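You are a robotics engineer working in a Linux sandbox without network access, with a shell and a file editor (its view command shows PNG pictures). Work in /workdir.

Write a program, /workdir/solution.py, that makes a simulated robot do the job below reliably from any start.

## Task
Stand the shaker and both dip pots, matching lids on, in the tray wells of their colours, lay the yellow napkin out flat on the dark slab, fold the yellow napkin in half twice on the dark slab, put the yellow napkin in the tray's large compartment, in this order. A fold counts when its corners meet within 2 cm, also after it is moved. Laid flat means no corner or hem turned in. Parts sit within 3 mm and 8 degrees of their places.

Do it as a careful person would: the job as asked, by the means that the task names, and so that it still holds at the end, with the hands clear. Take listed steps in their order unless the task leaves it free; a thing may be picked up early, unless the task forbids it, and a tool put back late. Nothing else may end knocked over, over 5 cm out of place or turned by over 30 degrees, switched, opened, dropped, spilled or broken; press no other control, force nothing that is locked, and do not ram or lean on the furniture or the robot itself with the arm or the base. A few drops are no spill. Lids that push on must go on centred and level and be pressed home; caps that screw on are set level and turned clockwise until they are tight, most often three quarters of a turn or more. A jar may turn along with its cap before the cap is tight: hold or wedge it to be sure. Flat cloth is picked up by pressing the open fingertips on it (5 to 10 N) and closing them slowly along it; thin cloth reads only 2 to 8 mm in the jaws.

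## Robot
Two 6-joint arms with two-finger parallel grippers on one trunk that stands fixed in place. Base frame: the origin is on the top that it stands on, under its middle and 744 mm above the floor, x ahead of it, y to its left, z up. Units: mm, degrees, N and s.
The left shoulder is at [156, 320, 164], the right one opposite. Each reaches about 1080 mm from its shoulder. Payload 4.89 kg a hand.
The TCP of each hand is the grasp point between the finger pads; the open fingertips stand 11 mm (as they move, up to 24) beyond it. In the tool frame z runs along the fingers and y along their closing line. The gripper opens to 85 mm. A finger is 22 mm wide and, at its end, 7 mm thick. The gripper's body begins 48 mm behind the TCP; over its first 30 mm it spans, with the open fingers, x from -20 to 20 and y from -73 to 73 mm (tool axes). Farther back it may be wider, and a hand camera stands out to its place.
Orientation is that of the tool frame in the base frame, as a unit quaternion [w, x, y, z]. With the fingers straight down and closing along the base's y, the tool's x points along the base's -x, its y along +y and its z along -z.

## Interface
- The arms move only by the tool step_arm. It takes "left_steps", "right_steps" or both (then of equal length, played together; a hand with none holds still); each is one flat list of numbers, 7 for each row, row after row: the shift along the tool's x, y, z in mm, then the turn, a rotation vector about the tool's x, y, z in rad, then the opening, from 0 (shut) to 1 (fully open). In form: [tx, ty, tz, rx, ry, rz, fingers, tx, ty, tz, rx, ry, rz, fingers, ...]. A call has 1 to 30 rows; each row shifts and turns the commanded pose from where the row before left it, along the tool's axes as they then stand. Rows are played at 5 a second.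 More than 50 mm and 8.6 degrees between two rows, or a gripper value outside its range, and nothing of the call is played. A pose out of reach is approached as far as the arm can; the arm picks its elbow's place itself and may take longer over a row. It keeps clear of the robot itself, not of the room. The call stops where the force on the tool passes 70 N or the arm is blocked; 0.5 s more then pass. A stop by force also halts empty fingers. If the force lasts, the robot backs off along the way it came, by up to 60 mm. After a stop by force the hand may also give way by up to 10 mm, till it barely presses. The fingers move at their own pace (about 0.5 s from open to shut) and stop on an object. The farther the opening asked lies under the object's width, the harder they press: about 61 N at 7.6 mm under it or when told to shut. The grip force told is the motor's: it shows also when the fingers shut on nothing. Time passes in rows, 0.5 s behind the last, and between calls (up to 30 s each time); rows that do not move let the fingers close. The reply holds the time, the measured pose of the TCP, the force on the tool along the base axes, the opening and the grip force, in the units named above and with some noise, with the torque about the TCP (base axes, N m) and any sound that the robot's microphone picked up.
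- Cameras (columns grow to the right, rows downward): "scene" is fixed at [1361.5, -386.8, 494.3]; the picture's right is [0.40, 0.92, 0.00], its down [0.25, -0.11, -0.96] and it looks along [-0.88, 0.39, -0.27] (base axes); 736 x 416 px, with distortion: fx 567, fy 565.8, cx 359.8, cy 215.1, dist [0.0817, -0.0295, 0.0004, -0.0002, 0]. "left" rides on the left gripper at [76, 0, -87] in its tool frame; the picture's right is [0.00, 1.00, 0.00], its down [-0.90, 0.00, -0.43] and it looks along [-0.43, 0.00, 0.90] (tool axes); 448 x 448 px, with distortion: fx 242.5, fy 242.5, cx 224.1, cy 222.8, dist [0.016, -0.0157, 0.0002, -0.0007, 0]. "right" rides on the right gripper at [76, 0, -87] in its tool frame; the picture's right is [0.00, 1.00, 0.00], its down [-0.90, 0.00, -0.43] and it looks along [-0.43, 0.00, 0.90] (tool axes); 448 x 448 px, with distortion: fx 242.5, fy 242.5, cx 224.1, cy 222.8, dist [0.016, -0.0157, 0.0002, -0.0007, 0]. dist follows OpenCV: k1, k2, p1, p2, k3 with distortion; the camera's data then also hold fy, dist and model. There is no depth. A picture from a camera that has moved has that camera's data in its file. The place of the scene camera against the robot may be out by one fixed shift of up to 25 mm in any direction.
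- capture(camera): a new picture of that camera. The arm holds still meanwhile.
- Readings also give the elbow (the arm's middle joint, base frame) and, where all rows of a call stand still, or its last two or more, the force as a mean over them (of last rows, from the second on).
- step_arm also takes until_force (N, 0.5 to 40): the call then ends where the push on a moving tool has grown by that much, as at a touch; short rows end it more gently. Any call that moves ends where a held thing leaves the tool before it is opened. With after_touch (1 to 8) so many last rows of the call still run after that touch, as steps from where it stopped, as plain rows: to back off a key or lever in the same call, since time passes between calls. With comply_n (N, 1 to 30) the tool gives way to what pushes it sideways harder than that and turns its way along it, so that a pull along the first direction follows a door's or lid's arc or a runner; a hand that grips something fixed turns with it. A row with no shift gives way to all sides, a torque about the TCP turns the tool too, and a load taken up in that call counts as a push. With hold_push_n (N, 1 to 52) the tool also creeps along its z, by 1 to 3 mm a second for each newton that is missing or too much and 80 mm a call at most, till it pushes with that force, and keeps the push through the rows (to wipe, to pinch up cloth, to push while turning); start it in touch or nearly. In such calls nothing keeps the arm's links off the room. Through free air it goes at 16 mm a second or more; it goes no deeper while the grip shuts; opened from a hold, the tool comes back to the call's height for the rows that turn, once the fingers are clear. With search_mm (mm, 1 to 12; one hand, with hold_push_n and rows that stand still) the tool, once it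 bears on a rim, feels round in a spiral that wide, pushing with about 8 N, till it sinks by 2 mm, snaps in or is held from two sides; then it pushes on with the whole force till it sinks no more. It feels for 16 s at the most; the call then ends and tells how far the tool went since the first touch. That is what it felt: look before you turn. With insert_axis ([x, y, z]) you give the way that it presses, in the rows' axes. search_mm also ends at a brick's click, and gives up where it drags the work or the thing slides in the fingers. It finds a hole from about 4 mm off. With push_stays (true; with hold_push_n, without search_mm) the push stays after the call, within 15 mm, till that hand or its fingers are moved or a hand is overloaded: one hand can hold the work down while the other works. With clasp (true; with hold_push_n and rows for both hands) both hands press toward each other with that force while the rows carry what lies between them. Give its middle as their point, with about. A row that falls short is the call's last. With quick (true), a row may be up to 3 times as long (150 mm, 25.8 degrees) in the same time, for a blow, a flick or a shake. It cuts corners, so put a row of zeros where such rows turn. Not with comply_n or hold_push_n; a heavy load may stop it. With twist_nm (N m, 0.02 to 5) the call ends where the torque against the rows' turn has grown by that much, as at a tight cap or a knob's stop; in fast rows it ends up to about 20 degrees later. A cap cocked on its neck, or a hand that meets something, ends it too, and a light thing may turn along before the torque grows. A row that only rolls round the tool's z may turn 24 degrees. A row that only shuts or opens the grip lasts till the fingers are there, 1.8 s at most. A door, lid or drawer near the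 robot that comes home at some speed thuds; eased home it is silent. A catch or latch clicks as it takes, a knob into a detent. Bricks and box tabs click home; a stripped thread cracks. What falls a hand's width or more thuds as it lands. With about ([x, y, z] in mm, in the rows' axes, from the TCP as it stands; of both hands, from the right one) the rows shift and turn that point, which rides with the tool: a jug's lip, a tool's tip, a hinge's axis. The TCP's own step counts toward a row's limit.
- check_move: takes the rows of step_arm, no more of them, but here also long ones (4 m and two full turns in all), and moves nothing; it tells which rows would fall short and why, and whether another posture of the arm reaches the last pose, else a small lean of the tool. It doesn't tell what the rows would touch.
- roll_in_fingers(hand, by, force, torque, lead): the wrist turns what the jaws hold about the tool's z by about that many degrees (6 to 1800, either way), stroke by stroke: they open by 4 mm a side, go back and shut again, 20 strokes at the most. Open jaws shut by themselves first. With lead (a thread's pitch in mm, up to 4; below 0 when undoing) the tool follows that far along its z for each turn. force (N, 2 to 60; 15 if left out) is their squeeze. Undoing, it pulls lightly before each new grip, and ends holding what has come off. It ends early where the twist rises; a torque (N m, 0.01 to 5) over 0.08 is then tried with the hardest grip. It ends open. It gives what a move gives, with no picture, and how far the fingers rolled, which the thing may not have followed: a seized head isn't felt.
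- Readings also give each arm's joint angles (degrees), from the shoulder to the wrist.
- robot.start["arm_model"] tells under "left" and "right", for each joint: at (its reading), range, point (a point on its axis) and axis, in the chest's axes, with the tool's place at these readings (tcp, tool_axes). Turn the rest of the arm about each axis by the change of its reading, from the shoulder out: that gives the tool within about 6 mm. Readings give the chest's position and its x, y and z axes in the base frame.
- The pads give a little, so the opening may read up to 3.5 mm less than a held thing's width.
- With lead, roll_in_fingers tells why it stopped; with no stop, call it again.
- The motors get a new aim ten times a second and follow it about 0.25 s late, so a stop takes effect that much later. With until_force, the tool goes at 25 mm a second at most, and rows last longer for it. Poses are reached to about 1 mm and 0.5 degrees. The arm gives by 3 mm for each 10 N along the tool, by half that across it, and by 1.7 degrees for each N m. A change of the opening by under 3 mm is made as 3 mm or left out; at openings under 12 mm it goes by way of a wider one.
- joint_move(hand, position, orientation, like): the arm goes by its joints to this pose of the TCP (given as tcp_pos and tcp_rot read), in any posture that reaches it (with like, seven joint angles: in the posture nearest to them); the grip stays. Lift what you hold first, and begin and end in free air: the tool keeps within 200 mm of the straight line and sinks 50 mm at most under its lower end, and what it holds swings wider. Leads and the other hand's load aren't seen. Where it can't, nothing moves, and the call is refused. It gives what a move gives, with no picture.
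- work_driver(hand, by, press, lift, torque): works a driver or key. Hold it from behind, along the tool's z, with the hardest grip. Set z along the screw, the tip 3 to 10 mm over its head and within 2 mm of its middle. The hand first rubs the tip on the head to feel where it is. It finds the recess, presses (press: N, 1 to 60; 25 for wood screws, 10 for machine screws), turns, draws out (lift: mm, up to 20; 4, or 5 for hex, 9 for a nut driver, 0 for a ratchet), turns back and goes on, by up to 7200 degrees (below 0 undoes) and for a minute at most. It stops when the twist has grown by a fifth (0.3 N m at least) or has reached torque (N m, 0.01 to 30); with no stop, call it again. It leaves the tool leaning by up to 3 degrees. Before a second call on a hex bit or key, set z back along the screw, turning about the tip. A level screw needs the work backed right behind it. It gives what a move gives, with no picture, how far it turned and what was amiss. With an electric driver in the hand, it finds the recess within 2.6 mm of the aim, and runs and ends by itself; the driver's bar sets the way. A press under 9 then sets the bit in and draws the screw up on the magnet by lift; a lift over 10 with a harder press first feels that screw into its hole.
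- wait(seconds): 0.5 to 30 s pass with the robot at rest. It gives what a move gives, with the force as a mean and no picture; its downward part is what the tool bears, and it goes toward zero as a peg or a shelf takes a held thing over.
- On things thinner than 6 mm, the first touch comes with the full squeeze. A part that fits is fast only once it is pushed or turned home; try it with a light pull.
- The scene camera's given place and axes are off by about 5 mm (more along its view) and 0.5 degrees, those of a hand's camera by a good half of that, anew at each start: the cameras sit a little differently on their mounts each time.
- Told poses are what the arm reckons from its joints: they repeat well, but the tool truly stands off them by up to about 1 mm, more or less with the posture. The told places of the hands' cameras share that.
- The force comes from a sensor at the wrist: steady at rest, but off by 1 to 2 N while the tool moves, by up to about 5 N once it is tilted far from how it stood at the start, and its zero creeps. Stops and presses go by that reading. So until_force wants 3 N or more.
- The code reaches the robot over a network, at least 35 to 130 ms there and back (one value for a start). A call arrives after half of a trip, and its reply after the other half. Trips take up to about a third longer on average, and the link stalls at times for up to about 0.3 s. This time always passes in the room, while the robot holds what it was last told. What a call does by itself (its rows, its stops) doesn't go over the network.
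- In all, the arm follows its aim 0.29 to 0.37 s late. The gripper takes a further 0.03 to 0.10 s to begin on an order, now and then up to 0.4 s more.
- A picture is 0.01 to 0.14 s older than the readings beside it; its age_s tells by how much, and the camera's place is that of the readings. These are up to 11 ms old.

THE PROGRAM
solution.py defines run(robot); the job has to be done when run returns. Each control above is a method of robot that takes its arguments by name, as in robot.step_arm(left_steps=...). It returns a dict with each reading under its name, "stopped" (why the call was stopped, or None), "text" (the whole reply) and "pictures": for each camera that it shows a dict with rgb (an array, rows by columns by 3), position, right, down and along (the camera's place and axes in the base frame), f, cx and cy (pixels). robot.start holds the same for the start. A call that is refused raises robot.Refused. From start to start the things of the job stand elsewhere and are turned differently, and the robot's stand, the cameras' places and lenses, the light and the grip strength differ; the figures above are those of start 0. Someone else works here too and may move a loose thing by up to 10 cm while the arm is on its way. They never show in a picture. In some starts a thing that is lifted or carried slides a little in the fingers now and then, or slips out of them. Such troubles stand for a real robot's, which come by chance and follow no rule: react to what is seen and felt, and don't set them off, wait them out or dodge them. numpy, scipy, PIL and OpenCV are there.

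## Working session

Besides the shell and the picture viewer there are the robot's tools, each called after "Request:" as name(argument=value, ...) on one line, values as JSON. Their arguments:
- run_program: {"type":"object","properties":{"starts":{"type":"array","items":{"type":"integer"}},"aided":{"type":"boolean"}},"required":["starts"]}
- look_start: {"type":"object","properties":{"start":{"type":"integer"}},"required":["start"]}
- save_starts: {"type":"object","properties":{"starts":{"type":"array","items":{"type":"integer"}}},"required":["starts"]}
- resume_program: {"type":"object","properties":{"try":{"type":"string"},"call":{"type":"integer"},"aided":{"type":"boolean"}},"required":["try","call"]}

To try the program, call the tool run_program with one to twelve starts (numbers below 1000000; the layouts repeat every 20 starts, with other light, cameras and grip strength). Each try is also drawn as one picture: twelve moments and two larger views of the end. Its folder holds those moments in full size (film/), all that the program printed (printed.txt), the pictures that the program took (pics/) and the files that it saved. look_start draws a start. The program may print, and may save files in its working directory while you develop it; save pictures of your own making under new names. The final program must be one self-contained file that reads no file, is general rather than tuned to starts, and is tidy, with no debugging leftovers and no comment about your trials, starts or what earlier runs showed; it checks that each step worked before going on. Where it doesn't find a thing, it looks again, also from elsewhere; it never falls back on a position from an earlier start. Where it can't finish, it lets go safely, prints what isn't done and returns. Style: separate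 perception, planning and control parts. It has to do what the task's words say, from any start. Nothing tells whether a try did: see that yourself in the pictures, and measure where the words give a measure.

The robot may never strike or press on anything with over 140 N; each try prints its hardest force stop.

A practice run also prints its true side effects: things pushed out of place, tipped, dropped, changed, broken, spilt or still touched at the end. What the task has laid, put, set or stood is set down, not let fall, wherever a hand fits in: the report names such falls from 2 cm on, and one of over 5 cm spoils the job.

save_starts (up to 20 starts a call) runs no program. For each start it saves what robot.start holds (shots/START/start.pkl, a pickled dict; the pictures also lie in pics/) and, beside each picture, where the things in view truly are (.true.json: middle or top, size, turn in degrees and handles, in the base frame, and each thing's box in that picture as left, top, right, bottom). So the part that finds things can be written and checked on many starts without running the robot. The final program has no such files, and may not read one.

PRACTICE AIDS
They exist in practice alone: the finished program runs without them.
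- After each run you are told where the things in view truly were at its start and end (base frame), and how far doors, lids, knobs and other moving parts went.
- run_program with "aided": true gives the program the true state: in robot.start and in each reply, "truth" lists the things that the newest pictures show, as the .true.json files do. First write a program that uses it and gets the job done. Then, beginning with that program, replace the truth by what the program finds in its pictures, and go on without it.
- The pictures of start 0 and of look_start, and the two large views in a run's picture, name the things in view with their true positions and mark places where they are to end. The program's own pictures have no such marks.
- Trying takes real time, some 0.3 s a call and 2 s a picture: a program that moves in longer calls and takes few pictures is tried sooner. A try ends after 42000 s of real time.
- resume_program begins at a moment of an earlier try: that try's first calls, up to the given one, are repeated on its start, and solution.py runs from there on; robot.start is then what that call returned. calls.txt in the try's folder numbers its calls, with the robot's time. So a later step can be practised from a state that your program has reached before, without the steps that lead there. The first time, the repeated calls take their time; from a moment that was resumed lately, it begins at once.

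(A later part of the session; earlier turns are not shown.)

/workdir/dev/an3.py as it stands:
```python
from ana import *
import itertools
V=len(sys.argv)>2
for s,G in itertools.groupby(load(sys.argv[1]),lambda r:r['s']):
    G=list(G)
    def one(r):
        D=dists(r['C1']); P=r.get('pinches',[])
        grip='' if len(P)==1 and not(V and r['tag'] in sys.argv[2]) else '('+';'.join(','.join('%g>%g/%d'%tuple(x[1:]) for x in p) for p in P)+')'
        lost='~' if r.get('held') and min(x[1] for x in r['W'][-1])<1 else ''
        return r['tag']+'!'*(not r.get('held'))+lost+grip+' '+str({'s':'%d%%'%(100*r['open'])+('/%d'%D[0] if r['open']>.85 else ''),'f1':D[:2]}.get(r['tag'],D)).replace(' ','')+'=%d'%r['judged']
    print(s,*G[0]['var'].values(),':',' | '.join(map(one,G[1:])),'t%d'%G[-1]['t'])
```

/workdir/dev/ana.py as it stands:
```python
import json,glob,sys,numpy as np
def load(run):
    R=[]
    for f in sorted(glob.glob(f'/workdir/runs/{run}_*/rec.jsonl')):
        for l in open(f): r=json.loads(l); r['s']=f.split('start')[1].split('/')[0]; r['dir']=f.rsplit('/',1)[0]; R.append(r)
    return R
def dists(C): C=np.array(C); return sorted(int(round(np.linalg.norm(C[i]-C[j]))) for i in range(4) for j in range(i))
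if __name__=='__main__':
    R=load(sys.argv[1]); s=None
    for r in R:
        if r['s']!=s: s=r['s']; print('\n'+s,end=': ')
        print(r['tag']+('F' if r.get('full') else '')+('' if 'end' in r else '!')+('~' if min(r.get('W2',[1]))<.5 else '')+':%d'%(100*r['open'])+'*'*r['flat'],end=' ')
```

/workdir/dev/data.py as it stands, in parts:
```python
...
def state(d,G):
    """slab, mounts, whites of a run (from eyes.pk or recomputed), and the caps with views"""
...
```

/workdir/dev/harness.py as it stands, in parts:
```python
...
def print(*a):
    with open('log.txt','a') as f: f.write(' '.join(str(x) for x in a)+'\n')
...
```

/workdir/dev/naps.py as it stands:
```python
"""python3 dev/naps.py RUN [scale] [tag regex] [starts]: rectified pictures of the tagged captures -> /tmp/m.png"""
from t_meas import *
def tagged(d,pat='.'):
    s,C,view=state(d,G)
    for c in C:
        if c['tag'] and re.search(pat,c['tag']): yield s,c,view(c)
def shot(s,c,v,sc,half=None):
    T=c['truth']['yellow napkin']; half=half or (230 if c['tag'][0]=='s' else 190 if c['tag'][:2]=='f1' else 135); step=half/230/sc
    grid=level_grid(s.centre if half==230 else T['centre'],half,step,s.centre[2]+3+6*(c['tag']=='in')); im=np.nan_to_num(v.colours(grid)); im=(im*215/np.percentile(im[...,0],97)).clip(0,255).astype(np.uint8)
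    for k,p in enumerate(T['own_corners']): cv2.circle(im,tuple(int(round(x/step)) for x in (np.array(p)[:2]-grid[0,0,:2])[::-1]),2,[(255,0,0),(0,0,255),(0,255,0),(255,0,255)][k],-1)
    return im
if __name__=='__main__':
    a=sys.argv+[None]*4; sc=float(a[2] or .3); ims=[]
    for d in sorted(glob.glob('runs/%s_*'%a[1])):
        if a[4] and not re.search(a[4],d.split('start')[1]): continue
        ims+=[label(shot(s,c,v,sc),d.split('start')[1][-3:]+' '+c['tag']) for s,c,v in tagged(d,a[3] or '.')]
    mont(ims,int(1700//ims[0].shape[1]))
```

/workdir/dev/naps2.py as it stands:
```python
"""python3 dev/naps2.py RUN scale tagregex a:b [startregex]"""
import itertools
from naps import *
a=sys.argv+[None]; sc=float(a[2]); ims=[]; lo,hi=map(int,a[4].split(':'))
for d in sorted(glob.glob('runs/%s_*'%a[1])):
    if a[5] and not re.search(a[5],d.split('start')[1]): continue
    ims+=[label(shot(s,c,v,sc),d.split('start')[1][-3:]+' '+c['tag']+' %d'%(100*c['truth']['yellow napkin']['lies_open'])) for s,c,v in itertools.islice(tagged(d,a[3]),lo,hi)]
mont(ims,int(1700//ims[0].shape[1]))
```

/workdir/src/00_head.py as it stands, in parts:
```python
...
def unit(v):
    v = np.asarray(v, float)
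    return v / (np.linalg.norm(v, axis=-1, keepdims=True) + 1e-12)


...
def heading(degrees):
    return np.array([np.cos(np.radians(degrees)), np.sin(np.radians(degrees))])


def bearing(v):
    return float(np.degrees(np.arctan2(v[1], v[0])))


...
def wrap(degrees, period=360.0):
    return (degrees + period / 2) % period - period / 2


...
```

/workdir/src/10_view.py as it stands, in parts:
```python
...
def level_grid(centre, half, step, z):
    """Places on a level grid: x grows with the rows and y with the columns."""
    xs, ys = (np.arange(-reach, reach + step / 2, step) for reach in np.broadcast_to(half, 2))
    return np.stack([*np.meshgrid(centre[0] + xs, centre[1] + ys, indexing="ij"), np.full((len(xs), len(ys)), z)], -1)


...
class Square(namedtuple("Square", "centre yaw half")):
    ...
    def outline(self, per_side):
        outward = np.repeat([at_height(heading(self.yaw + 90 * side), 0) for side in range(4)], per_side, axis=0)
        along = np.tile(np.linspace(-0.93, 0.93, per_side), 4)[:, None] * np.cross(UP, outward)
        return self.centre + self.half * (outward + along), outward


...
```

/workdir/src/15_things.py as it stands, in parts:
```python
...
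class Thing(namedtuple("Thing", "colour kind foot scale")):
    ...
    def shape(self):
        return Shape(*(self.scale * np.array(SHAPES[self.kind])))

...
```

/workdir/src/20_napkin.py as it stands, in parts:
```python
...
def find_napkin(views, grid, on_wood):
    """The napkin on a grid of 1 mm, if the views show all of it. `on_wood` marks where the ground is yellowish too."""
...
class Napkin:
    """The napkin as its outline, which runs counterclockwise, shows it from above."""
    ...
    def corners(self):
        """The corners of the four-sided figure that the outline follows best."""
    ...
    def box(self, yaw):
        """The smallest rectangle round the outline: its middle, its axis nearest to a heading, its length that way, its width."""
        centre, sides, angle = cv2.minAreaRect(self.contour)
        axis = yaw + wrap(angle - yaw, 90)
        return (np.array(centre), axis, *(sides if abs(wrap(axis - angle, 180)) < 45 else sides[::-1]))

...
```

Request:
run_program(starts=[240,261,282,303,324,345,366,387,408,429,450,471], aided=true)

```text
start 240: the program ran to its end; ended at 304 s after 147 calls; force stops 0; side effects: none; picture: runs/027_start240/film.png
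truly, at the start (base frame, mm): bamboo tasting tray middle [371.0, 497.0, 5.0], turned -59.0 degrees; salsa pot middle [-82.0, -144.0, 16.0], turned 50.0 degrees; salsa pot lid middle [80.0, -99.0, 8.0], turned -134.0 degrees; guacamole pot middle [105.0, -299.0, 16.0], turned -128.0 degrees; guacamole pot lid middle [194.0, -242.0, 8.0], turned -53.0 degrees; pepper shaker middle [-87.0, 60.0, 24.0], turned -142.0 degrees; yellow napkin middle [242.0, 128.0, 1.0], its own corners [[304.0, 209.0, -3.0], [441.0, 174.0, -4.0], [328.0, 133.0, -2.0], [105.0, 13.0, -3.0]], 43% lying open; dark slab top [222.0, 125.0, -4.0], turned -122.0 degrees; tray's large compartment top [335.0, 476.0, 1.0], turned -59.0 degrees
truly, at the end (base frame, mm): bamboo tasting tray middle [371.0, 497.0, 5.0], turned -59.0 degrees; salsa pot middle [-82.0, -144.0, 16.0], turned 50.0 degrees; salsa pot lid middle [80.0, -99.0, 8.0], turned -134.0 degrees; guacamole pot middle [105.0, -299.0, 16.0], turned -128.0 degrees; guacamole pot lid middle [194.0, -242.0, 8.0], turned -53.0 degrees; pepper shaker middle [-87.0, 60.0, 24.0], turned -142.0 degrees; yellow napkin middle [288.0, 147.0, 3.0], its own corners [[318.0, 253.0, -4.0], [329.0, 246.0, 17.0], [254.0, 250.0, -4.0], [241.0, 246.0, -4.0]], 30% lying open; dark slab top [222.0, 125.0, -4.0], turned -122.0 degrees; tray's large compartment top [335.0, 476.0, 1.0], turned -59.0 degrees

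start 261: the program ran to its end; ended at 424 s after 203 calls; force stops 0; side effects: none; picture: runs/027_start261/film.png
truly, at the start (base frame, mm): bamboo tasting tray middle [312.0, 471.0, 7.0], turned -170.0 degrees; salsa pot middle [359.0, -258.0, 18.0], turned -30.0 degrees; salsa pot lid middle [431.0, -149.0, 10.0], turned -138.0 degrees; guacamole pot middle [449.0, -336.0, 18.0], turned 132.0 degrees; guacamole pot lid middle [229.0, -128.0, 10.0], turned 9.0 degrees; pepper shaker middle [188.0, -247.0, 27.0], turned 53.0 degrees; yellow napkin middle [213.0, 129.0, 2.0], its own corners [[220.0, 231.0, -2.0], [353.0, 276.0, -3.0], [281.0, 181.0, 0.0], [160.0, -44.0, -3.0]], 43% lying open; dark slab top [284.0, 98.0, -3.0], turned -92.0 degrees; tray's large compartment top [304.0, 514.0, 3.0], turned -170.0 degrees
truly, at the end (base frame, mm): bamboo tasting tray middle [312.0, 471.0, 7.0], turned -170.0 degrees; salsa pot middle [359.0, -258.0, 18.0], turned -30.0 degrees; salsa pot lid middle [431.0, -149.0, 10.0], turned -138.0 degrees; guacamole pot middle [449.0, -336.0, 18.0], turned 132.0 degrees; guacamole pot lid middle [229.0, -128.0, 10.0], turned 9.0 degrees; pepper shaker middle [188.0, -247.0, 27.0], turned 53.0 degrees; yellow napkin middle [303.0, 547.0, 15.0], its own corners [[214.0, 513.0, 3.0], [324.0, 622.0, 16.0], [295.0, 665.0, -3.0], [215.0, 552.0, 3.0]], 31% lying open; dark slab top [284.0, 98.0, -3.0], turned -92.0 degrees; tray's large compartment top [304.0, 514.0, 3.0], turned -170.0 degrees

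start 282: the program ran to its end; ended at 334 s after 152 calls; force stops 0; side effects: none; picture: runs/027_start282/film.png
truly, at the start (base frame, mm): bamboo tasting tray middle [295.0, 448.0, 7.0], turned 180.0 degrees; salsa pot middle [378.0, -238.0, 18.0], turned -100.0 degrees; salsa pot lid middle [160.0, -249.0, 11.0], turned -72.0 degrees; guacamole pot middle [115.0, -133.0, 18.0], turned -111.0 degrees; guacamole pot lid middle [216.0, -370.0, 11.0], turned 45.0 degrees; pepper shaker middle [18.0, -190.0, 26.0], turned 72.0 degrees; yellow napkin middle [248.0, 85.0, 4.0], its own corners [[270.0, 184.0, -1.0], [409.0, 209.0, -1.0], [324.0, 126.0, 1.0], [172.0, -79.0, -1.0]], 43% lying open; dark slab top [269.0, 64.0, -2.0], turned -101.0 degrees; tray's large compartment top [296.0, 490.0, 4.0], turned 180.0 degrees
truly, at the end (base frame, mm): bamboo tasting tray middle [295.0, 448.0, 7.0], turned 180.0 degrees; salsa pot middle [378.0, -238.0, 18.0], turned -100.0 degrees; salsa pot lid middle [160.0, -249.0, 11.0], turned -72.0 degrees; guacamole pot middle [115.0, -133.0, 18.0], turned -111.0 degrees; guacamole pot lid middle [216.0, -370.0, 11.0], turned 45.0 degrees; pepper shaker middle [18.0, -190.0, 26.0], turned 72.0 degrees; yellow napkin middle [292.0, 501.0, 10.0], its own corners [[191.0, 543.0, 4.0], [248.0, 589.0, 5.0], [224.0, 580.0, 4.0], [216.0, 580.0, 4.0]], 25% lying open; dark slab top [269.0, 64.0, -2.0], turned -101.0 degrees; tray's large compartment top [296.0, 490.0, 4.0], turned 180.0 degrees

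start 303: the program ran to its end; ended at 412 s after 208 calls; force stops 0; side effects: none; picture: runs/027_start303/film.png
truly, at the start (base frame, mm): bamboo tasting tray middle [333.0, 427.0, 7.0], turned 81.0 degrees; salsa pot middle [157.0, -190.0, 18.0], turned -175.0 degrees; salsa pot lid middle [303.0, -175.0, 10.0], turned 78.0 degrees; guacamole pot middle [440.0, -232.0, 18.0], turned -1.0 degrees; guacamole pot lid middle [411.0, -432.0, 10.0], turned 34.0 degrees; pepper shaker middle [313.0, -323.0, 28.0], turned 124.0 degrees; yellow napkin middle [249.0, 75.0, 1.0], its own corners [[246.0, 177.0, -3.0], [375.0, 235.0, -4.0], [313.0, 133.0, -1.0], [217.0, -102.0, -3.0]], 44% lying open; dark slab top [300.0, 54.0, -4.0], turned -93.0 degrees; tray's large compartment top [380.0, 419.0, 2.0], turned 81.0 degrees
truly, at the end (base frame, mm): bamboo tasting tray middle [333.0, 427.0, 7.0], turned 81.0 degrees; salsa pot middle [157.0, -190.0, 18.0], turned -175.0 degrees; salsa pot lid middle [303.0, -175.0, 10.0], turned 78.0 degrees; guacamole pot middle [440.0, -232.0, 18.0], turned -1.0 degrees; guacamole pot lid middle [411.0, -432.0, 10.0], turned 34.0 degrees; pepper shaker middle [313.0, -323.0, 28.0], turned 124.0 degrees; yellow napkin middle [389.0, 449.0, 12.0], its own corners [[281.0, 591.0, -4.0], [466.0, 459.0, 6.0], [452.0, 474.0, 3.0], [521.0, 541.0, 31.0]], 41% lying open; dark slab top [300.0, 54.0, -4.0], turned -93.0 degrees; tray's large compartment top [380.0, 419.0, 2.0], turned 81.0 degrees

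start 324: the program ran to its end; ended at 293 s after 137 calls; force stops 0; side effects: none; picture: runs/027_start324/film.png
truly, at the start (base frame, mm): bamboo tasting tray middle [379.0, 457.0, 5.0], turned 152.0 degrees; salsa pot middle [67.0, -159.0, 17.0], turned -101.0 degrees; salsa pot lid middle [173.0, -348.0, 9.0], turned -137.0 degrees; guacamole pot middle [434.0, -200.0, 17.0], turned -57.0 degrees; guacamole pot lid middle [344.0, -374.0, 9.0], turned 150.0 degrees; pepper shaker middle [221.0, -188.0, 26.0], turned -128.0 degrees; yellow napkin middle [263.0, 79.0, 1.0], its own corners [[279.0, 180.0, -4.0], [415.0, 213.0, -4.0], [336.0, 127.0, -2.0], [199.0, -89.0, -4.0]], 43% lying open; dark slab top [307.0, 65.0, -5.0], turned -96.0 degrees; tray's large compartment top [400.0, 498.0, 1.0], turned 152.0 degrees
truly, at the end (base frame, mm): bamboo tasting tray middle [379.0, 457.0, 5.0], turned 152.0 degrees; salsa pot middle [67.0, -159.0, 17.0], turned -101.0 degrees; salsa pot lid middle [173.0, -348.0, 9.0], turned -137.0 degrees; guacamole pot middle [434.0, -200.0, 17.0], turned -57.0 degrees; guacamole pot lid middle [344.0, -374.0, 9.0], turned 150.0 degrees; pepper shaker middle [221.0, -188.0, 26.0], turned -128.0 degrees; yellow napkin middle [363.0, 80.0, 4.0], its own corners [[412.0, 170.0, -4.0], [443.0, 184.0, 22.0], [255.0, 159.0, -4.0], [270.0, 152.0, -4.0]], 35% lying open; dark slab top [307.0, 65.0, -5.0], turned -96.0 degrees; tray's large compartment top [400.0, 498.0, 1.0], turned 152.0 degrees

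start 345: the program ran to its end; ended at 307 s after 160 calls; force stops 0; side effects: none; picture: runs/027_start345/film.png
truly, at the start (base frame, mm): bamboo tasting tray middle [463.0, 421.0, 4.0], turned 165.0 degrees; salsa pot middle [7.0, -131.0, 16.0], turned -96.0 degrees; salsa pot lid middle [219.0, -428.0, 8.0], turned 159.0 degrees; guacamole pot middle [333.0, -335.0, 16.0], turned -44.0 degrees; guacamole pot lid middle [149.0, -209.0, 8.0], turned 102.0 degrees; pepper shaker middle [407.0, -252.0, 25.0], turned 47.0 degrees; yellow napkin middle [297.0, 36.0, -1.0], its own corners [[315.0, 137.0, -5.0], [452.0, 169.0, -6.0], [372.0, 81.0, -4.0], [227.0, -129.0, -5.0]], 43% lying open; dark slab top [318.0, 6.0, -6.0], turned -100.0 degrees; tray's large compartment top [475.0, 466.0, 0.0], turned 165.0 degrees
truly, at the end (base frame, mm): bamboo tasting tray middle [463.0, 421.0, 4.0], turned 165.0 degrees; salsa pot middle [7.0, -131.0, 16.0], turned -96.0 degrees; salsa pot lid middle [219.0, -428.0, 8.0], turned 159.0 degrees; guacamole pot middle [333.0, -335.0, 16.0], turned -44.0 degrees; guacamole pot lid middle [149.0, -209.0, 8.0], turned 102.0 degrees; pepper shaker middle [407.0, -252.0, 25.0], turned 47.0 degrees; yellow napkin middle [450.0, 481.0, 11.0], its own corners [[382.0, 396.0, 0.0], [351.0, 583.0, 3.0], [313.0, 426.0, 18.0], [388.0, 452.0, 3.0]], 35% lying open; dark slab top [318.0, 6.0, -6.0], turned -100.0 degrees; tray's large compartment top [475.0, 466.0, 0.0], turned 165.0 degrees

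start 366: the program ran to its end; ended at 330 s after 160 calls; force stops 0; side effects: none; picture: runs/027_start366/film.png
truly, at the start (base frame, mm): bamboo tasting tray middle [334.0, 441.0, -1.0], turned 90.0 degrees; salsa pot middle [436.0, -158.0, 10.0], turned 157.0 degrees; salsa pot lid middle [182.0, -325.0, 3.0], turned -112.0 degrees; guacamole pot middle [258.0, -238.0, 10.0], turned -60.0 degrees; guacamole pot lid middle [206.0, -137.0, 3.0], turned 31.0 degrees; pepper shaker middle [453.0, -391.0, 18.0], turned 62.0 degrees; yellow napkin middle [376.0, 109.0, -4.0], its own corners [[390.0, 211.0, -9.0], [526.0, 248.0, -9.0], [449.0, 157.0, -7.0], [314.0, -60.0, -8.0]], 43% lying open; dark slab top [340.0, 89.0, -10.0], turned -96.0 degrees; tray's large compartment top [375.0, 441.0, -4.0], turned 90.0 degrees
truly, at the end (base frame, mm): bamboo tasting tray middle [334.0, 441.0, -1.0], turned 90.0 degrees; salsa pot middle [436.0, -158.0, 10.0], turned 157.0 degrees; salsa pot lid middle [182.0, -325.0, 3.0], turned -112.0 degrees; guacamole pot middle [258.0, -238.0, 10.0], turned -60.0 degrees; guacamole pot lid middle [206.0, -137.0, 3.0], turned 31.0 degrees; pepper shaker middle [453.0, -391.0, 18.0], turned 62.0 degrees; yellow napkin middle [377.0, 453.0, -1.0], its own corners [[298.0, 532.0, -3.0], [308.0, 536.0, 6.0], [303.0, 532.0, 5.0], [304.0, 529.0, -4.0]], 26% lying open; dark slab top [340.0, 89.0, -10.0], turned -96.0 degrees; tray's large compartment top [375.0, 441.0, -4.0], turned 90.0 degrees

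start 387: the program ran to its end; ended at 328 s after 159 calls; force stops 0; side effects: none; picture: runs/027_start387/film.png
truly, at the start (base frame, mm): bamboo tasting tray middle [310.0, 315.0, 2.0], turned 177.0 degrees; salsa pot middle [309.0, -326.0, 13.0], turned 110.0 degrees; salsa pot lid middle [560.0, -298.0, 5.0], turned -119.0 degrees; guacamole pot middle [473.0, -299.0, 13.0], turned 88.0 degrees; guacamole pot lid middle [182.0, -310.0, 5.0], turned -81.0 degrees; pepper shaker middle [450.0, -438.0, 21.0], turned -66.0 degrees; yellow napkin middle [313.0, -40.0, -2.0], its own corners [[306.0, 61.0, -7.0], [433.0, 124.0, -7.0], [375.0, 20.0, -5.0], [283.0, -219.0, -6.0]], 44% lying open; dark slab top [324.0, -70.0, -8.0], turned -88.0 degrees; tray's large compartment top [313.0, 358.0, -2.0], turned 177.0 degrees
truly, at the end (base frame, mm): bamboo tasting tray middle [310.0, 315.0, 2.0], turned 177.0 degrees; salsa pot middle [309.0, -326.0, 13.0], turned 110.0 degrees; salsa pot lid middle [560.0, -298.0, 5.0], turned -119.0 degrees; guacamole pot middle [473.0, -299.0, 13.0], turned 88.0 degrees; guacamole pot lid middle [182.0, -310.0, 5.0], turned -81.0 degrees; pepper shaker middle [450.0, -438.0, 21.0], turned -66.0 degrees; yellow napkin middle [319.0, 375.0, 3.0], its own corners [[414.0, 421.0, 6.0], [398.0, 451.0, 11.0], [397.0, 455.0, -2.0], [403.0, 437.0, -2.0]], 27% lying open; dark slab top [324.0, -70.0, -8.0], turned -88.0 degrees; tray's large compartment top [313.0, 358.0, -2.0], turned 177.0 degrees

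start 408: the program ran to its end; ended at 362 s after 153 calls; force stops 0; side effects: none; picture: runs/027_start408/film.png
truly, at the start (base frame, mm): bamboo tasting tray middle [325.0, 463.0, 6.0], turned 74.0 degrees; salsa pot middle [343.0, -161.0, 17.0], turned 150.0 degrees; salsa pot lid middle [449.0, -137.0, 9.0], turned -31.0 degrees; guacamole pot middle [418.0, -297.0, 17.0], turned -87.0 degrees; guacamole pot lid middle [231.0, -295.0, 9.0], turned 124.0 degrees; pepper shaker middle [242.0, -121.0, 26.0], turned -90.0 degrees; yellow napkin middle [215.0, 146.0, 1.0], its own corners [[201.0, 247.0, -3.0], [324.0, 317.0, -4.0], [272.0, 211.0, -2.0], [199.0, -32.0, -3.0]], 43% lying open; dark slab top [298.0, 112.0, -4.0], turned -92.0 degrees; tray's large compartment top [368.0, 451.0, 2.0], turned 74.0 degrees
truly, at the end (base frame, mm): bamboo tasting tray middle [325.0, 463.0, 6.0], turned 74.0 degrees; salsa pot middle [343.0, -161.0, 17.0], turned 150.0 degrees; salsa pot lid middle [449.0, -137.0, 9.0], turned -31.0 degrees; guacamole pot middle [418.0, -297.0, 17.0], turned -87.0 degrees; guacamole pot lid middle [231.0, -295.0, 9.0], turned 124.0 degrees; pepper shaker middle [242.0, -121.0, 26.0], turned -90.0 degrees; yellow napkin middle [346.0, 140.0, 4.0], its own corners [[375.0, 165.0, -4.0], [375.0, 255.0, -4.0], [241.0, 200.0, -3.0], [237.0, 197.0, -4.0]], 33% lying open; dark slab top [298.0, 112.0, -4.0], turned -92.0 degrees; tray's large compartment top [368.0, 451.0, 2.0], turned 74.0 degrees

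start 429: the program ran to its end; ended at 267 s after 137 calls; force stops 0; side effects: none; picture: runs/027_start429/film.png
truly, at the start (base frame, mm): bamboo tasting tray middle [323.0, 432.0, 1.0], turned -102.0 degrees; salsa pot middle [409.0, -265.0, 12.0], turned -143.0 degrees; salsa pot lid middle [322.0, -407.0, 4.0], turned 134.0 degrees; guacamole pot middle [431.0, -389.0, 12.0], turned 157.0 degrees; guacamole pot lid middle [156.0, -314.0, 4.0], turned 41.0 degrees; pepper shaker middle [313.0, -288.0, 21.0], turned 127.0 degrees; yellow napkin middle [323.0, 13.0, -4.0], its own corners [[328.0, 116.0, -9.0], [461.0, 163.0, -9.0], [391.0, 68.0, -7.0], [277.0, -161.0, -8.0]], 43% lying open; dark slab top [313.0, 25.0, -10.0], turned -96.0 degrees; tray's large compartment top [278.0, 441.0, -3.0], turned -102.0 degrees
truly, at the end (base frame, mm): bamboo tasting tray middle [323.0, 432.0, 1.0], turned -102.0 degrees; salsa pot middle [409.0, -265.0, 12.0], turned -143.0 degrees; salsa pot lid middle [322.0, -407.0, 4.0], turned 134.0 degrees; guacamole pot middle [431.0, -389.0, 12.0], turned 157.0 degrees; guacamole pot lid middle [156.0, -314.0, 4.0], turned 41.0 degrees; pepper shaker middle [313.0, -288.0, 21.0], turned 127.0 degrees; yellow napkin middle [362.0, 59.0, -1.0], its own corners [[401.0, -64.0, -8.0], [473.0, 99.0, 21.0], [463.0, 89.0, -9.0], [392.0, -76.0, -9.0]], 35% lying open; dark slab top [313.0, 25.0, -10.0], turned -96.0 degrees; tray's large compartment top [278.0, 441.0, -3.0], turned -102.0 degrees

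start 450: the program ran to its end; ended at 338 s after 165 calls; force stops 0; side effects: none; picture: runs/027_start450/film.png
truly, at the start (base frame, mm): bamboo tasting tray middle [306.0, 363.0, 6.0], turned -110.0 degrees; salsa pot middle [396.0, -259.0, 17.0], turned 119.0 degrees; salsa pot lid middle [184.0, -294.0, 10.0], turned 80.0 degrees; guacamole pot middle [274.0, -501.0, 17.0], turned -17.0 degrees; guacamole pot lid middle [94.0, -301.0, 10.0], turned 21.0 degrees; pepper shaker middle [197.0, -217.0, 25.0], turned -144.0 degrees; yellow napkin middle [241.0, 12.0, 2.0], its own corners [[254.0, 113.0, -2.0], [391.0, 150.0, -3.0], [313.0, 59.0, 0.0], [179.0, -157.0, -2.0]], 43% lying open; dark slab top [268.0, 3.0, -3.0], turned -99.0 degrees; tray's large compartment top [266.0, 377.0, 3.0], turned -110.0 degrees
truly, at the end (base frame, mm): bamboo tasting tray middle [306.0, 363.0, 6.0], turned -110.0 degrees; salsa pot middle [396.0, -259.0, 17.0], turned 119.0 degrees; salsa pot lid middle [184.0, -294.0, 10.0], turned 80.0 degrees; guacamole pot middle [274.0, -501.0, 17.0], turned -17.0 degrees; guacamole pot lid middle [94.0, -301.0, 10.0], turned 21.0 degrees; pepper shaker middle [197.0, -217.0, 25.0], turned -144.0 degrees; yellow napkin middle [256.0, 367.0, 9.0], its own corners [[329.0, 291.0, 3.0], [279.0, 264.0, 9.0], [292.0, 262.0, 8.0], [287.0, 262.0, 9.0]], 26% lying open; dark slab top [268.0, 3.0, -3.0], turned -99.0 degrees; tray's large compartment top [266.0, 377.0, 3.0], turned -110.0 degrees

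start 471: the program ran to its end; ended at 315 s after 159 calls; force stops 0; side effects: none; picture: runs/027_start471/film.png
truly, at the start (base frame, mm): bamboo tasting tray middle [334.0, 465.0, 5.0], turned 174.0 degrees; salsa pot middle [438.0, -195.0, 16.0], turned 172.0 degrees; salsa pot lid middle [189.0, -321.0, 9.0], turned 140.0 degrees; guacamole pot middle [287.0, -283.0, 16.0], turned 73.0 degrees; guacamole pot lid middle [249.0, -433.0, 9.0], turned 157.0 degrees; pepper shaker middle [76.0, -198.0, 25.0], turned 138.0 degrees; yellow napkin middle [251.0, 64.0, 1.0], its own corners [[278.0, 162.0, -3.0], [419.0, 180.0, -4.0], [329.0, 101.0, -2.0], [168.0, -95.0, -3.0]], 43% lying open; dark slab top [282.0, 66.0, -5.0], turned -95.0 degrees; tray's large compartment top [339.0, 507.0, 1.0], turned 174.0 degrees
truly, at the end (base frame, mm): bamboo tasting tray middle [334.0, 465.0, 5.0], turned 174.0 degrees; salsa pot middle [438.0, -195.0, 16.0], turned 172.0 degrees; salsa pot lid middle [189.0, -321.0, 9.0], turned 140.0 degrees; guacamole pot middle [287.0, -283.0, 16.0], turned 73.0 degrees; guacamole pot lid middle [249.0, -433.0, 9.0], turned 157.0 degrees; pepper shaker middle [76.0, -198.0, 25.0], turned 138.0 degrees; yellow napkin middle [328.0, 514.0, 5.0], its own corners [[253.0, 592.0, 2.0], [267.0, 603.0, 4.0], [260.0, 573.0, 5.0], [254.0, 585.0, 3.0]], 25% lying open; dark slab top [282.0, 66.0, -5.0], turned -95.0 degrees; tray's large compartment top [339.0, 507.0, 1.0], turned 174.0 degrees
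```

```bash
cd /workdir/dev && python3 an3.py 027 f2in; cd ..; python3 dev/naps2.py 027 0.45 '^(f2|in)' 0:2 && echo ok
```

```text
240 0 6 12 24 : s 67%=0 | s 94%/308=1 | f1 [6,7]=2 | f2(0>2.5/28,2>1.9/9) [14,25,64,77,78,90]=0 t304
261 90 6 12 38 : s 59%=0 | s(2>1.4/59,2>2.2/32;2>2.2/48) 94%/286=0 | s 96%/311=1 | f1 [6,7]=2 | f2(2>2.9/29,2>2.2/21) [25,57,69,85,124,136]=3 | in(2>2.5/13) [39,55,130,139,155,172]=0 t424
282 0 12 12 30 : s 67%=0 | s 96%/306=1 | f1 [5,13]=2 | f2(2>3.1/11,2>2.9/32) [8,18,22,28,31,32]=3 | in(2>2.3/46) [8,26,33,45,50,73]=4 t334
303 90 12 12 24 : s~ 45%=0 | s 70%=0 | s 93%/304=1 | f1(2>2/8,2>3.7/14;2>2/17) [14,33]=2 | f2(2>2.4/5,2>2/65) [17,18,31,71,88,102]=3 | in(2>1.7/35) [21,100,102,207,227,248]=0 t411
324 0 6 20 38 : s 66%=0 | s 94%/301=1 | f1 [15,36]=2 | f2(2>1.9/26,2>1.9/23) [17,43,143,157,178,191]=0 t292
345 90 6 20 30 : s 66%=0 | s 94%/307=1 | f1 [2,4]=2 | f2(2>2.9/14,2>2/15) [3,11,64,65,73,74]=3 | in(2>2/14) [56,77,81,136,162,190]=0 t306
366 0 12 20 24 : s 67%=0 | s 96%/316=1 | f1 [5,6]=2 | f2(2>3.6/14,2>3.1/13) [3,6,11,11,15,15]=3 | in(2>3.6/17) [6,7,9,10,13,14]=4 t329
387 90 12 20 38 : s 66%=0 | s 97%/315=1 | f1 [2,3]=2 | f2(2>2.3/29,2>2.9/36) [6,11,14,27,32,34]=3 | in(2>2/91) [14,19,20,21,34,39]=4 t328
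408 0 6 6 30 : s 48%=0 | s 69%=0 | s 96%/308=1 | f1 [3,4]=2 | f2(2>2/7,2>2/22) [5,90,138,142,145,150]=0 t361
429 90 6 6 24 : s 67%=0 | s 97%/313=1 | f1 [7,62]=2 | f2(2>1.9/9,0>1.6/4) [15,33,165,180,181,195]=0 t266
450 0 12 6 38 : s 68%=0 | s 95%/310=1 | f1 [18,22]=2 | f2(2>3/12,2>2.7/14) [8,14,22,23,30,38]=3 | in(2>4.9/11) [5,8,13,47,51,57]=4 t338
471 90 12 6 30 : s 69%=0 | s 96%/303=1 | f1 [3,5]=2 | f2(2>3.2/11,2>2.5/5) [1,7,8,15,17,17]=3 | in(2>3.6/6) [7,14,18,20,22,31]=4 t314
ok
```

View /tmp/m.png

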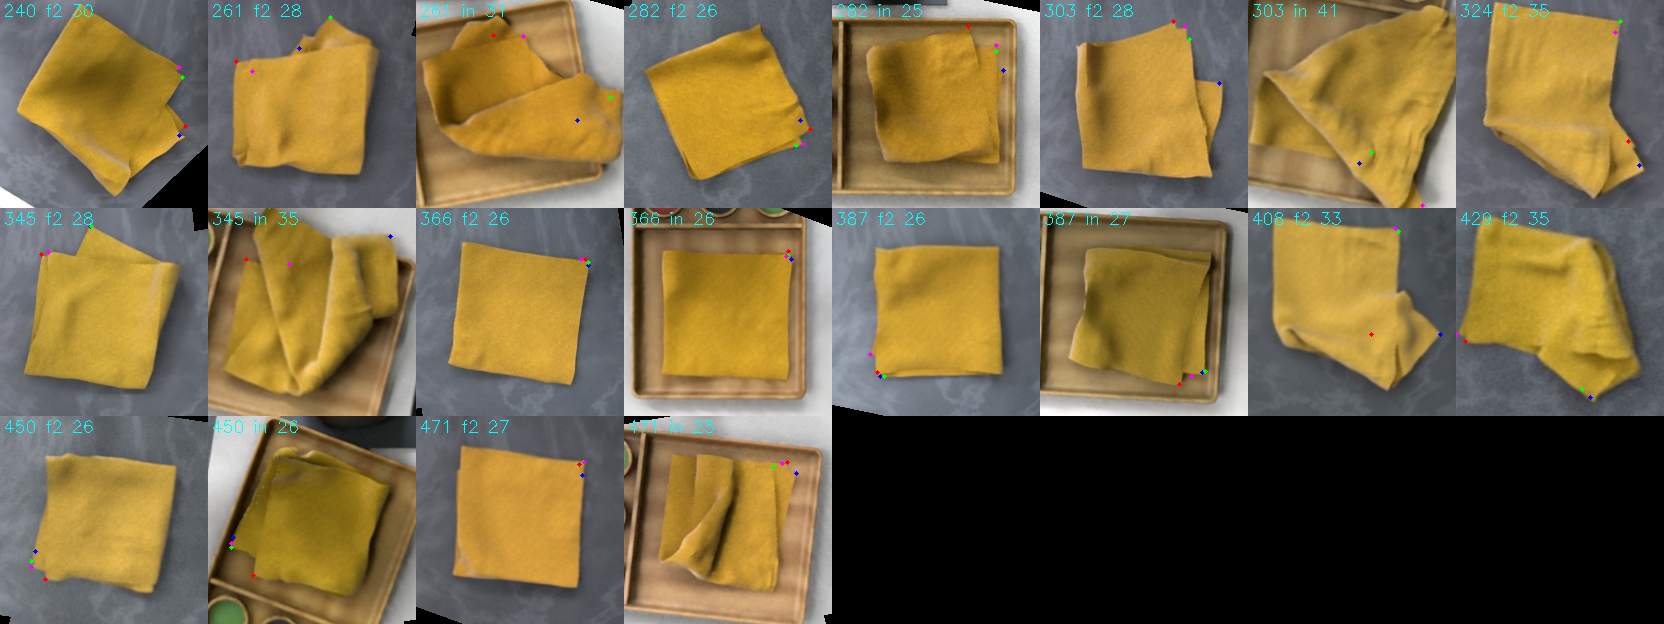

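```bash
cd /workdir/dev && cat > an4.py <<'E'
"""corners relative to the grasp before (fwd,left), hanging (fwd,left,down), laid (back,left)"""
from ana import *
def ax(y): y=np.radians(y); return np.array([[np.cos(y),-np.sin(y),0],[np.sin(y),np.cos(y),0],[0,0,1]])
F=lambda A:' '.join(','.join('%d'%round(x) for x in p) for p in A)
def rel(r):
    g,l=r['grasp'],r['lay']; B=(np.array(r['C0'])-g['middle'])@ax(g['yaw']); H=(np.array(r['Ch'])-np.mean(r['Ph'],0))@ax(l['yaw']); L=(np.array(r['C1'])-l['end'])@ax(l['yaw']); return B,H,L
if __name__=='__main__':
  for r in load(sys.argv[1]):
    if r['tag']==sys.argv[2] and 'Ch' in r and (len(sys.argv)<4 or r['s'] in sys.argv[3]):
        B,H,L=rel(r); print(r['s'],'T%d'%((r['lay']['yaw']-r['grasp']['yaw']+180)%360-180),'B',F(B[:,:2]),'| H',F(H*[1,1,-1]),'| L',F(L[:,:2]*[-1,1]))
E
python3 an4.py 027 f1; echo; python3 an4.py 027 f2 282,303,366,387,450,471; echo; python3 an4.py 027 in 282,366,387,450,471; cd ..;  python3 dev/naps2.py 027 0.45 '^(s|f1)' 1:5 '303|324|429|450' && echo ok
```

```text
240 T57 B 151,-159 160,149 -157,159 -157,-162 | H -1,-164,145 -7,147,146 -15,156,147 -41,-161,134 | L 141,-159 143,153 146,158 139,-164
261 T-91 B -155,-158 156,-162 151,156 -164,160 | H -3,-161,146 6,-162,149 3,153,147 1,157,147 | L 141,-158 144,-163 146,156 149,162
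282 T0 B -163,149 -154,-157 163,-160 161,161 | H -7,169,146 8,-148,144 18,-154,146 10,167,140 | L 147,160 141,-159 138,-163 134,165
303 T0 B 154,159 -149,160 -154,-155 168,-156 | H 10,169,146 -2,154,143 1,-166,114 10,-151,146 | L 138,161 140,146 113,-171 144,-159
324 T-2 B 149,-156 157,145 -162,158 -161,-162 | H -5,-172,122 2,138,147 -13,156,148 -34,-165,137 | L 113,-171 145,139 144,155 147,-166
345 T-3 B -153,-160 155,-163 161,156 -162,156 | H -2,-159,142 12,-160,144 6,157,149 1,155,145 | L 142,-158 144,-162 145,159 145,157
366 T-1 B 155,-158 157,160 -161,159 -160,-165 | H 1,-165,146 -2,156,145 -5,159,150 -23,-162,139 | L 141,-163 142,160 147,157 141,-168
387 T-1 B -159,-158 156,-161 161,158 -162,158 | H 2,-162,148 8,-163,146 9,158,148 -33,151,140 | L 145,-159 143,-161 149,159 148,158
408 T-1 B 160,-154 159,154 -164,154 -163,-165 | H 2,-171,148 -3,151,146 -12,155,146 -9,-166,145 | L 144,-166 143,157 146,158 142,-166
429 T-1 B -158,-160 155,-162 159,155 -165,157 | H 3,-171,148 35,-169,120 2,143,152 -16,146,147 | L 139,-167 80,-154 144,144 146,151
450 T-1 B -155,152 -156,-160 159,-157 155,165 | H -6,149,145 1,-166,116 23,-156,145 36,160,136 | L 141,146 123,-170 143,-160 135,163
471 T0 B 147,165 -156,164 -154,-160 166,-155 | H 10,169,147 1,170,148 -2,-155,150 1,-153,148 | L 140,165 145,167 148,-159 145,-159

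282 T29 B -159,-82 161,-77 165,-74 -163,-69 | H -7,-100,134 7,-85,136 5,-75,152 6,-82,151 | L 130,-103 115,-93 144,-79 146,-87
303 T0 B 162,77 148,80 -170,54 -158,85 | H 12,31,183 17,81,128 -32,52,154 -25,42,174 | L 181,24 104,89 159,46 175,40
366 T0 B 161,-75 -162,-73 -159,-79 166,-75 | H 9,-74,151 -9,-69,151 -9,-75,150 29,-70,146 | L 146,-78 151,-71 151,-74 140,-77
387 T0 B -157,79 -159,77 161,81 160,80 | H -15,81,141 -15,74,150 -3,75,152 43,82,131 | L 142,85 147,82 147,76 118,94
450 T1 B -150,-79 166,-55 156,-75 -167,-73 | H -22,-93,123 12,-47,158 0,-76,152 -17,-77,148 | L 131,-85 149,-51 153,-65 151,-73
471 T0 B 158,72 160,76 -166,78 -166,75 | H 4,66,148 5,65,146 -11,63,148 -11,67,149 | L 144,69 130,75 147,75 147,76

282 T66 B -121,-85 -105,-77 -133,-61 -135,-68 | H 16,-70,119 2,-25,161 15,-37,155 11,-38,153 | L 104,-106 151,-49 142,-73 142,-81
366 T7 B -133,-81 -138,-75 -138,-78 -128,-81 | H -21,-72,152 -42,-58,150 -42,-70,145 22,-61,154 | L 149,-80 153,-70 149,-75 146,-74
387 T85 B -124,78 -129,75 -129,69 -101,88 | H 3,86,114 -8,72,146 10,66,153 43,56,140 | L 113,97 142,79 146,78 129,85
450 T-12 B -110,-84 -127,-51 -131,-64 -129,-72 | H -24,-93,109 -3,-47,158 4,-67,155 0,-60,154 | L 105,-90 148,-53 145,-66 147,-61
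471 T0 B -127,70 -114,76 -131,76 -131,77 | H -21,56,157 3,54,156 -34,40,141 -27,53,150 | L 150,74 137,87 141,56 148,67
ok
```

View /tmp/m.png

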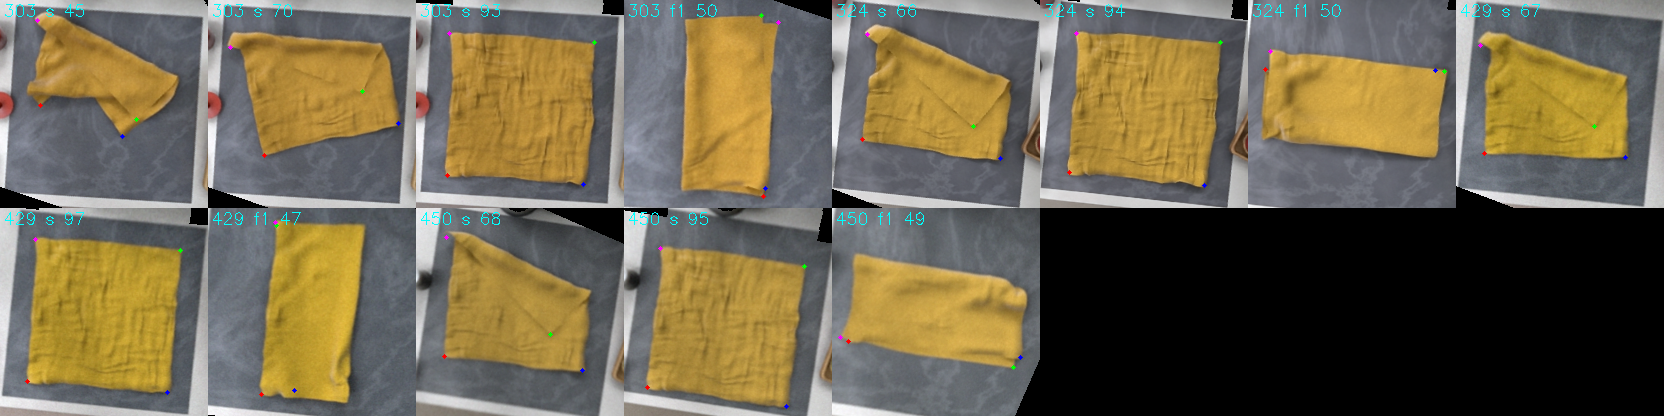

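```bash
cd /workdir/dev && python3 - <<'E'
from an4 import *
R=load('027')
for p,r in zip(R,R[1:]):
    if r['tag'] in('f1',) and 'Ch' in r:
        g=r['grasp']; B,H,L=rel(r); Q=(np.array(p['Q'])-g['middle'][:2])@ax(g['yaw'])[:2,:2]; hem=np.cos(np.radians(r['hem']-r['lay']['yaw']))
        out=[]
        for side in(-1,1):
            b=np.sort(B[B[:,1]*side>0,0]); q=np.sort(Q[Q[:,1]*side>0,0]); h=H[B[:,1]*side>0,2]
            hand=[k for k,v in r['holds'].items() if v[0]==side][0]; pin=[x[1:] for P in r['pinches'] for x in P if x[0]==hand[0]]; i=list(r['holds']).index(hand)
            out.append('true %4d %4d vis %4d %4d %s %s %s'%(*b,*q,'BAD' if abs(h[0]-h[1])>20 else 'ok ',pin[-1][1:],r['W'][1][i][1:]))
        print(r['s'],'%2d'%round(hem),' | '.join(out))
E
grep -v cap ../runs/027_start366/log.txt | awk '/^> f1/{f=1} f' | sed -n 5,17p | cut -c1-150
```

```text
240  1 true -157  151 vis -164  144 ok  [2.5, 5.8] [2.5, 6.7] | true -157  160 vis -157  159 ok  [1.9, 9.0] [1.9, 8.5]
261  0 true -154  156 vis -157  154 ok  [2.2, 49.1] [2.2, 48.9] | true -163  151 vis -157  155 ok  [2.2, 36.3] [2.2, 35.7]
282 -1 true -153  162 vis -160  160 ok  [2.1, 35.9] [2.1, 36.3] | true -163  161 vis -146  167 ok  [1.6, 28.4] [1.6, 28.3]
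303  0 true -153  167 vis -152  155 BAD [2.0, 17.6] [2.0, 17.3] | true -149  154 vis -157  157 ok  [2.0, 8.3] [2.0, 8.6]
324  1 true -161  148 vis -167  144 ok  [1.9, 28.2] [1.9, 28.0] | true -162  156 vis -159  156 ok  [1.9, 19.8] [1.9, 20.1]
345  0 true -152  154 vis -158  153 ok  [2.0, 15.4] [2.0, 15.6] | true -162  161 vis -154  159 ok  [2.0, 19.3] [2.0, 19.1]
366  1 true -160  155 vis -162  150 ok  [2.0, 31.7] [2.0, 31.9] | true -161  157 vis -161  158 ok  [2.0, 56.7] [2.0, 57.0]
387  0 true -158  155 vis -157  154 ok  [2.0, 8.7] [2.0, 8.2] | true -161  160 vis -153  159 ok  [2.0, 36.1] [2.0, 36.5]
408  1 true -162  160 vis -164  142 ok  [2.0, 26.7] [2.0, 26.8] | true -164  158 vis -162  161 ok  [2.4, 9.2] [2.4, 9.6]
429  0 true -158  154 vis -156  156 BAD [1.9, 27.9] [1.9, 27.9] | true -164  159 vis -156  158 ok  [2.5, 7.4] [2.5, 7.6]
450 -1 true -155  158 vis -158  158 BAD [1.9, 36.5] [1.9, 36.4] | true -155  154 vis -149  162 ok  [1.9, 11.1] [1.9, 10.6]
471  0 true -154  166 vis -155  155 ok  [2.5, 5.6] [2.5, 5.2] | true -156  146 vis -160  155 ok  [2.5, 6.7] [2.5, 6.2]
  #114 t239.4 step L [404.5, 80.1, 17.5] F[0.6, 0.2, 0.4] w42.3 g0 R [278.9, 92.7, 18.2] F[-2.2, 0.9, 2.5] w42.3 g0  
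  #115 t240.6 wait L [404.4, 80.1, 18.0] F[0.7, 0.1, 0.6] w42.3 g0 R [278.9, 92.8, 18.5] F[-2.1, 0.9, 2.5] w42.3 g0  
  #116 t241.9 step L [404.4, 80.2, 16.2] F[0.7, 0.0, 0.2] w42.3 g0 R [278.9, 92.7, 16.4] F[-1.9, 1.0, 2.3] w42.3 g0  
  #117 t243.3 step L [404.7, 80.1, 15.3] F[0.3, 0.0, 3.7] w42.3 g0 R [278.9, 92.7, 15.5] F[-2.3, 0.9, 5.3] w42.3 g0  
  #118 t244.7 step L [405.2, 79.9, 15.0] F[-2.1, 0.7, 14.3] w42.8 g2 R [278.9, 93.0, 15.3] F[-2.3, -1.0, 12.0] w42.3 g1  
  #119 t246.1 step L [405.0, 80.1, 15.1] F[0.0, -0.6, 11.3] w42.8 g2 R [278.7, 93.2, 15.2] F[-2.5, -1.0, 14.9] w42.8 g2  
  #120 t247.4 step L [405.0, 80.1, 15.0] F[-0.2, -0.2, 11.1] w42.8 g2 R [278.7, 93.2, 15.2] F[-2.2, -0.8, 14.9] w42.8 g2  
  #121 t248.8 step L [405.0, 79.8, 15.0] F[-0.8, 1.2, 14.3] w42.8 g2 R [278.7, 93.2, 15.2] F[-2.5, -0.9, 14.8] w42.8 g2  
  #122 t250.2 step L [404.9, 80.1, 15.1] F[0.2, -0.3, 11.1] w42.8 g1 R [278.7, 92.9, 15.2] F[-2.7, 0.4, 14.9] w42.8 g1  
  #123 t251.6 step L [405.0, 79.8, 15.0] F[-0.5, 1.3, 14.1] w42.8 g2 R [278.7, 92.8, 15.2] F[-3.2, 0.4, 14.8] w42.8 g2  
  #124 t253.0 step L [405.0, 80.1, 15.1] F[-0.2, -0.3, 11.1] w42.8 g2 R [278.7, 92.8, 15.2] F[-3.0, 0.0, 14.6] w42.8 g1  
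  #125 t254.3 step L [405.0, 79.8, 15.0] F[-0.3, 1.2, 14.1] w42.8 g2 R [278.7, 92.8, 15.2] F[-3.0, 0.4, 15.2] w42.8 g2  
  #126 t258.4 step L [405.3, 80.4, 17.5] F[0.7, -0.9, 3.1] w3.6 g15 R [278.3, 93.1, 17.7] F[-1.8, 1.8, 5.6] w3.1 g13  
```

```bash
cd /workdir && cat > dev/outl.py <<'E'
"""records of runs with the napkin outline added (cached)"""
from naps import *
from ana import load,dists
def outlined(run):
    f='/tmp/outl%s.pk'%run
    if not os.path.exists(f):
        R=load(run); cache={}
        for r in R:
            if r['dir'] not in cache: cache={r['dir']:state(r['dir'],G)}
            s,Cs,view=cache[r['dir']]; v=view(Cs[r['pic']-1]); g=level_grid(np.mean(r['Q'],0),300,1.,s.centre[2]+3+6*(r['tag']=='in')); n=find_napkin([v],g,np.full(g.shape[:2],r['tag']=='in')); r['outline']=n and n.outline
        pickle.dump(R,open(f,'wb'))
    R=pickle.load(open(f,'rb'))
    for r in R: r['nap']=None if r['outline'] is None else Napkin(r['outline'])
    return R
E
cat > dev/t_mid.py <<'E'
from outl import *
E={}
for run in sys.argv[1:]:
  for r in outlined(run):
    n=r['nap']; C=np.array(r['C1'])[:,:2]
    if n is None or r['open']<.92 or dists(r['C1'])[0]<300: continue
    Q=n.corners(); hem=C[:2].mean(0)-C[2:].mean(0); y4=np.degrees(np.angle(np.exp(4j*np.radians([bearing(a-b) for a,b in zip(Q,np.roll(Q,1,0))])).mean()))/4
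    for kind,T,y in(('par',[C[3]+161*unit(C[0]-C[3]),C[2]+161*unit(C[1]-C[2])],bearing(hem)),('perp',[(C[0]+C[1])/2,(C[2]+C[3])/2],bearing(C[2]-C[3]))):
        c,ya,_,_=n.box(y); yb=y+wrap(y4-y,90); P=n.outline@heading(yb); M=(Q+np.roll(Q,1,0))/2; M=M[np.argsort(abs((M-c)@heading(y)))[:2]]; ym=y+wrap(bearing(M[0]-M[1])+90-y,180)
        for name,(cc,yy) in dict(rect=(c,ya),ext=(heading(yb)*(P.max()+P.min())/2,yb),cen=(n.centre,yb),mids=(M[0],ym)).items(): E.setdefault((kind,name),[]).append([(t-cc)@heading(yy) for t in T])
for k,v in E.items(): v=np.array(v); print(k,len(v),v.mean(0).round(1),v.std(0).round(1),v.min(0).round(),v.max(0).round())
E
python3 dev/t_mid.py 027; python3 dev/t_mid.py 025 026
```

```text
('par', 'rect') 12 [3.8 3.7] [2.4 2.2] [ 0. -1.] [9. 6.]
('par', 'ext') 12 [6.1 0.2] [2.4 2.8] [ 4. -6.] [12.  4.]
('par', 'cen') 12 [8.1 2.1] [2.4 2. ] [ 5. -2.] [14.  5.]
('par', 'mids') 12 [9.8 1.2] [2.1 2. ] [ 7. -3.] [14.  4.]
('perp', 'rect') 12 [-0.4 -3.2] [2.6 2.1] [-5. -7.] [ 4. -1.]
('perp', 'ext') 12 [ 3.9 -4.9] [2.8 2.1] [-0. -9.] [10. -2.]
('perp', 'cen') 12 [ 2.6 -6.2] [2.8 1.7] [ -1. -10.] [ 9. -3.]
('perp', 'mids') 12 [ 1.3 -4.8] [2.6 1.5] [-3. -7.] [ 8. -2.]
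('par', 'rect') 78 [7.2 5.9] [4.6 4.6] [-3. -9.] [17. 17.]
('par', 'ext') 78 [9.1 3.1] [4.1 4.3] [-2. -9.] [18. 10.]
('par', 'cen') 78 [9.2 3.2] [3.8 4.2] [-2. -7.] [19. 11.]
('par', 'mids') 78 [12.8  2.1] [4.2 4.4] [  1. -10.] [22.  9.]
('perp', 'rect') 78 [-1.8 -2.2] [3.  3.4] [-11. -11.] [4. 5.]
('perp', 'ext') 78 [ 0.8 -4.3] [3.7 3.5] [ -9. -12.] [10.  3.]
('perp', 'cen') 78 [ 0.6 -4.4] [3.1 3.5] [ -7. -14.] [7. 2.]
('perp', 'mids') 78 [-1.9 -2.3] [3.  3.9] [-10. -11.] [5. 6.]
```

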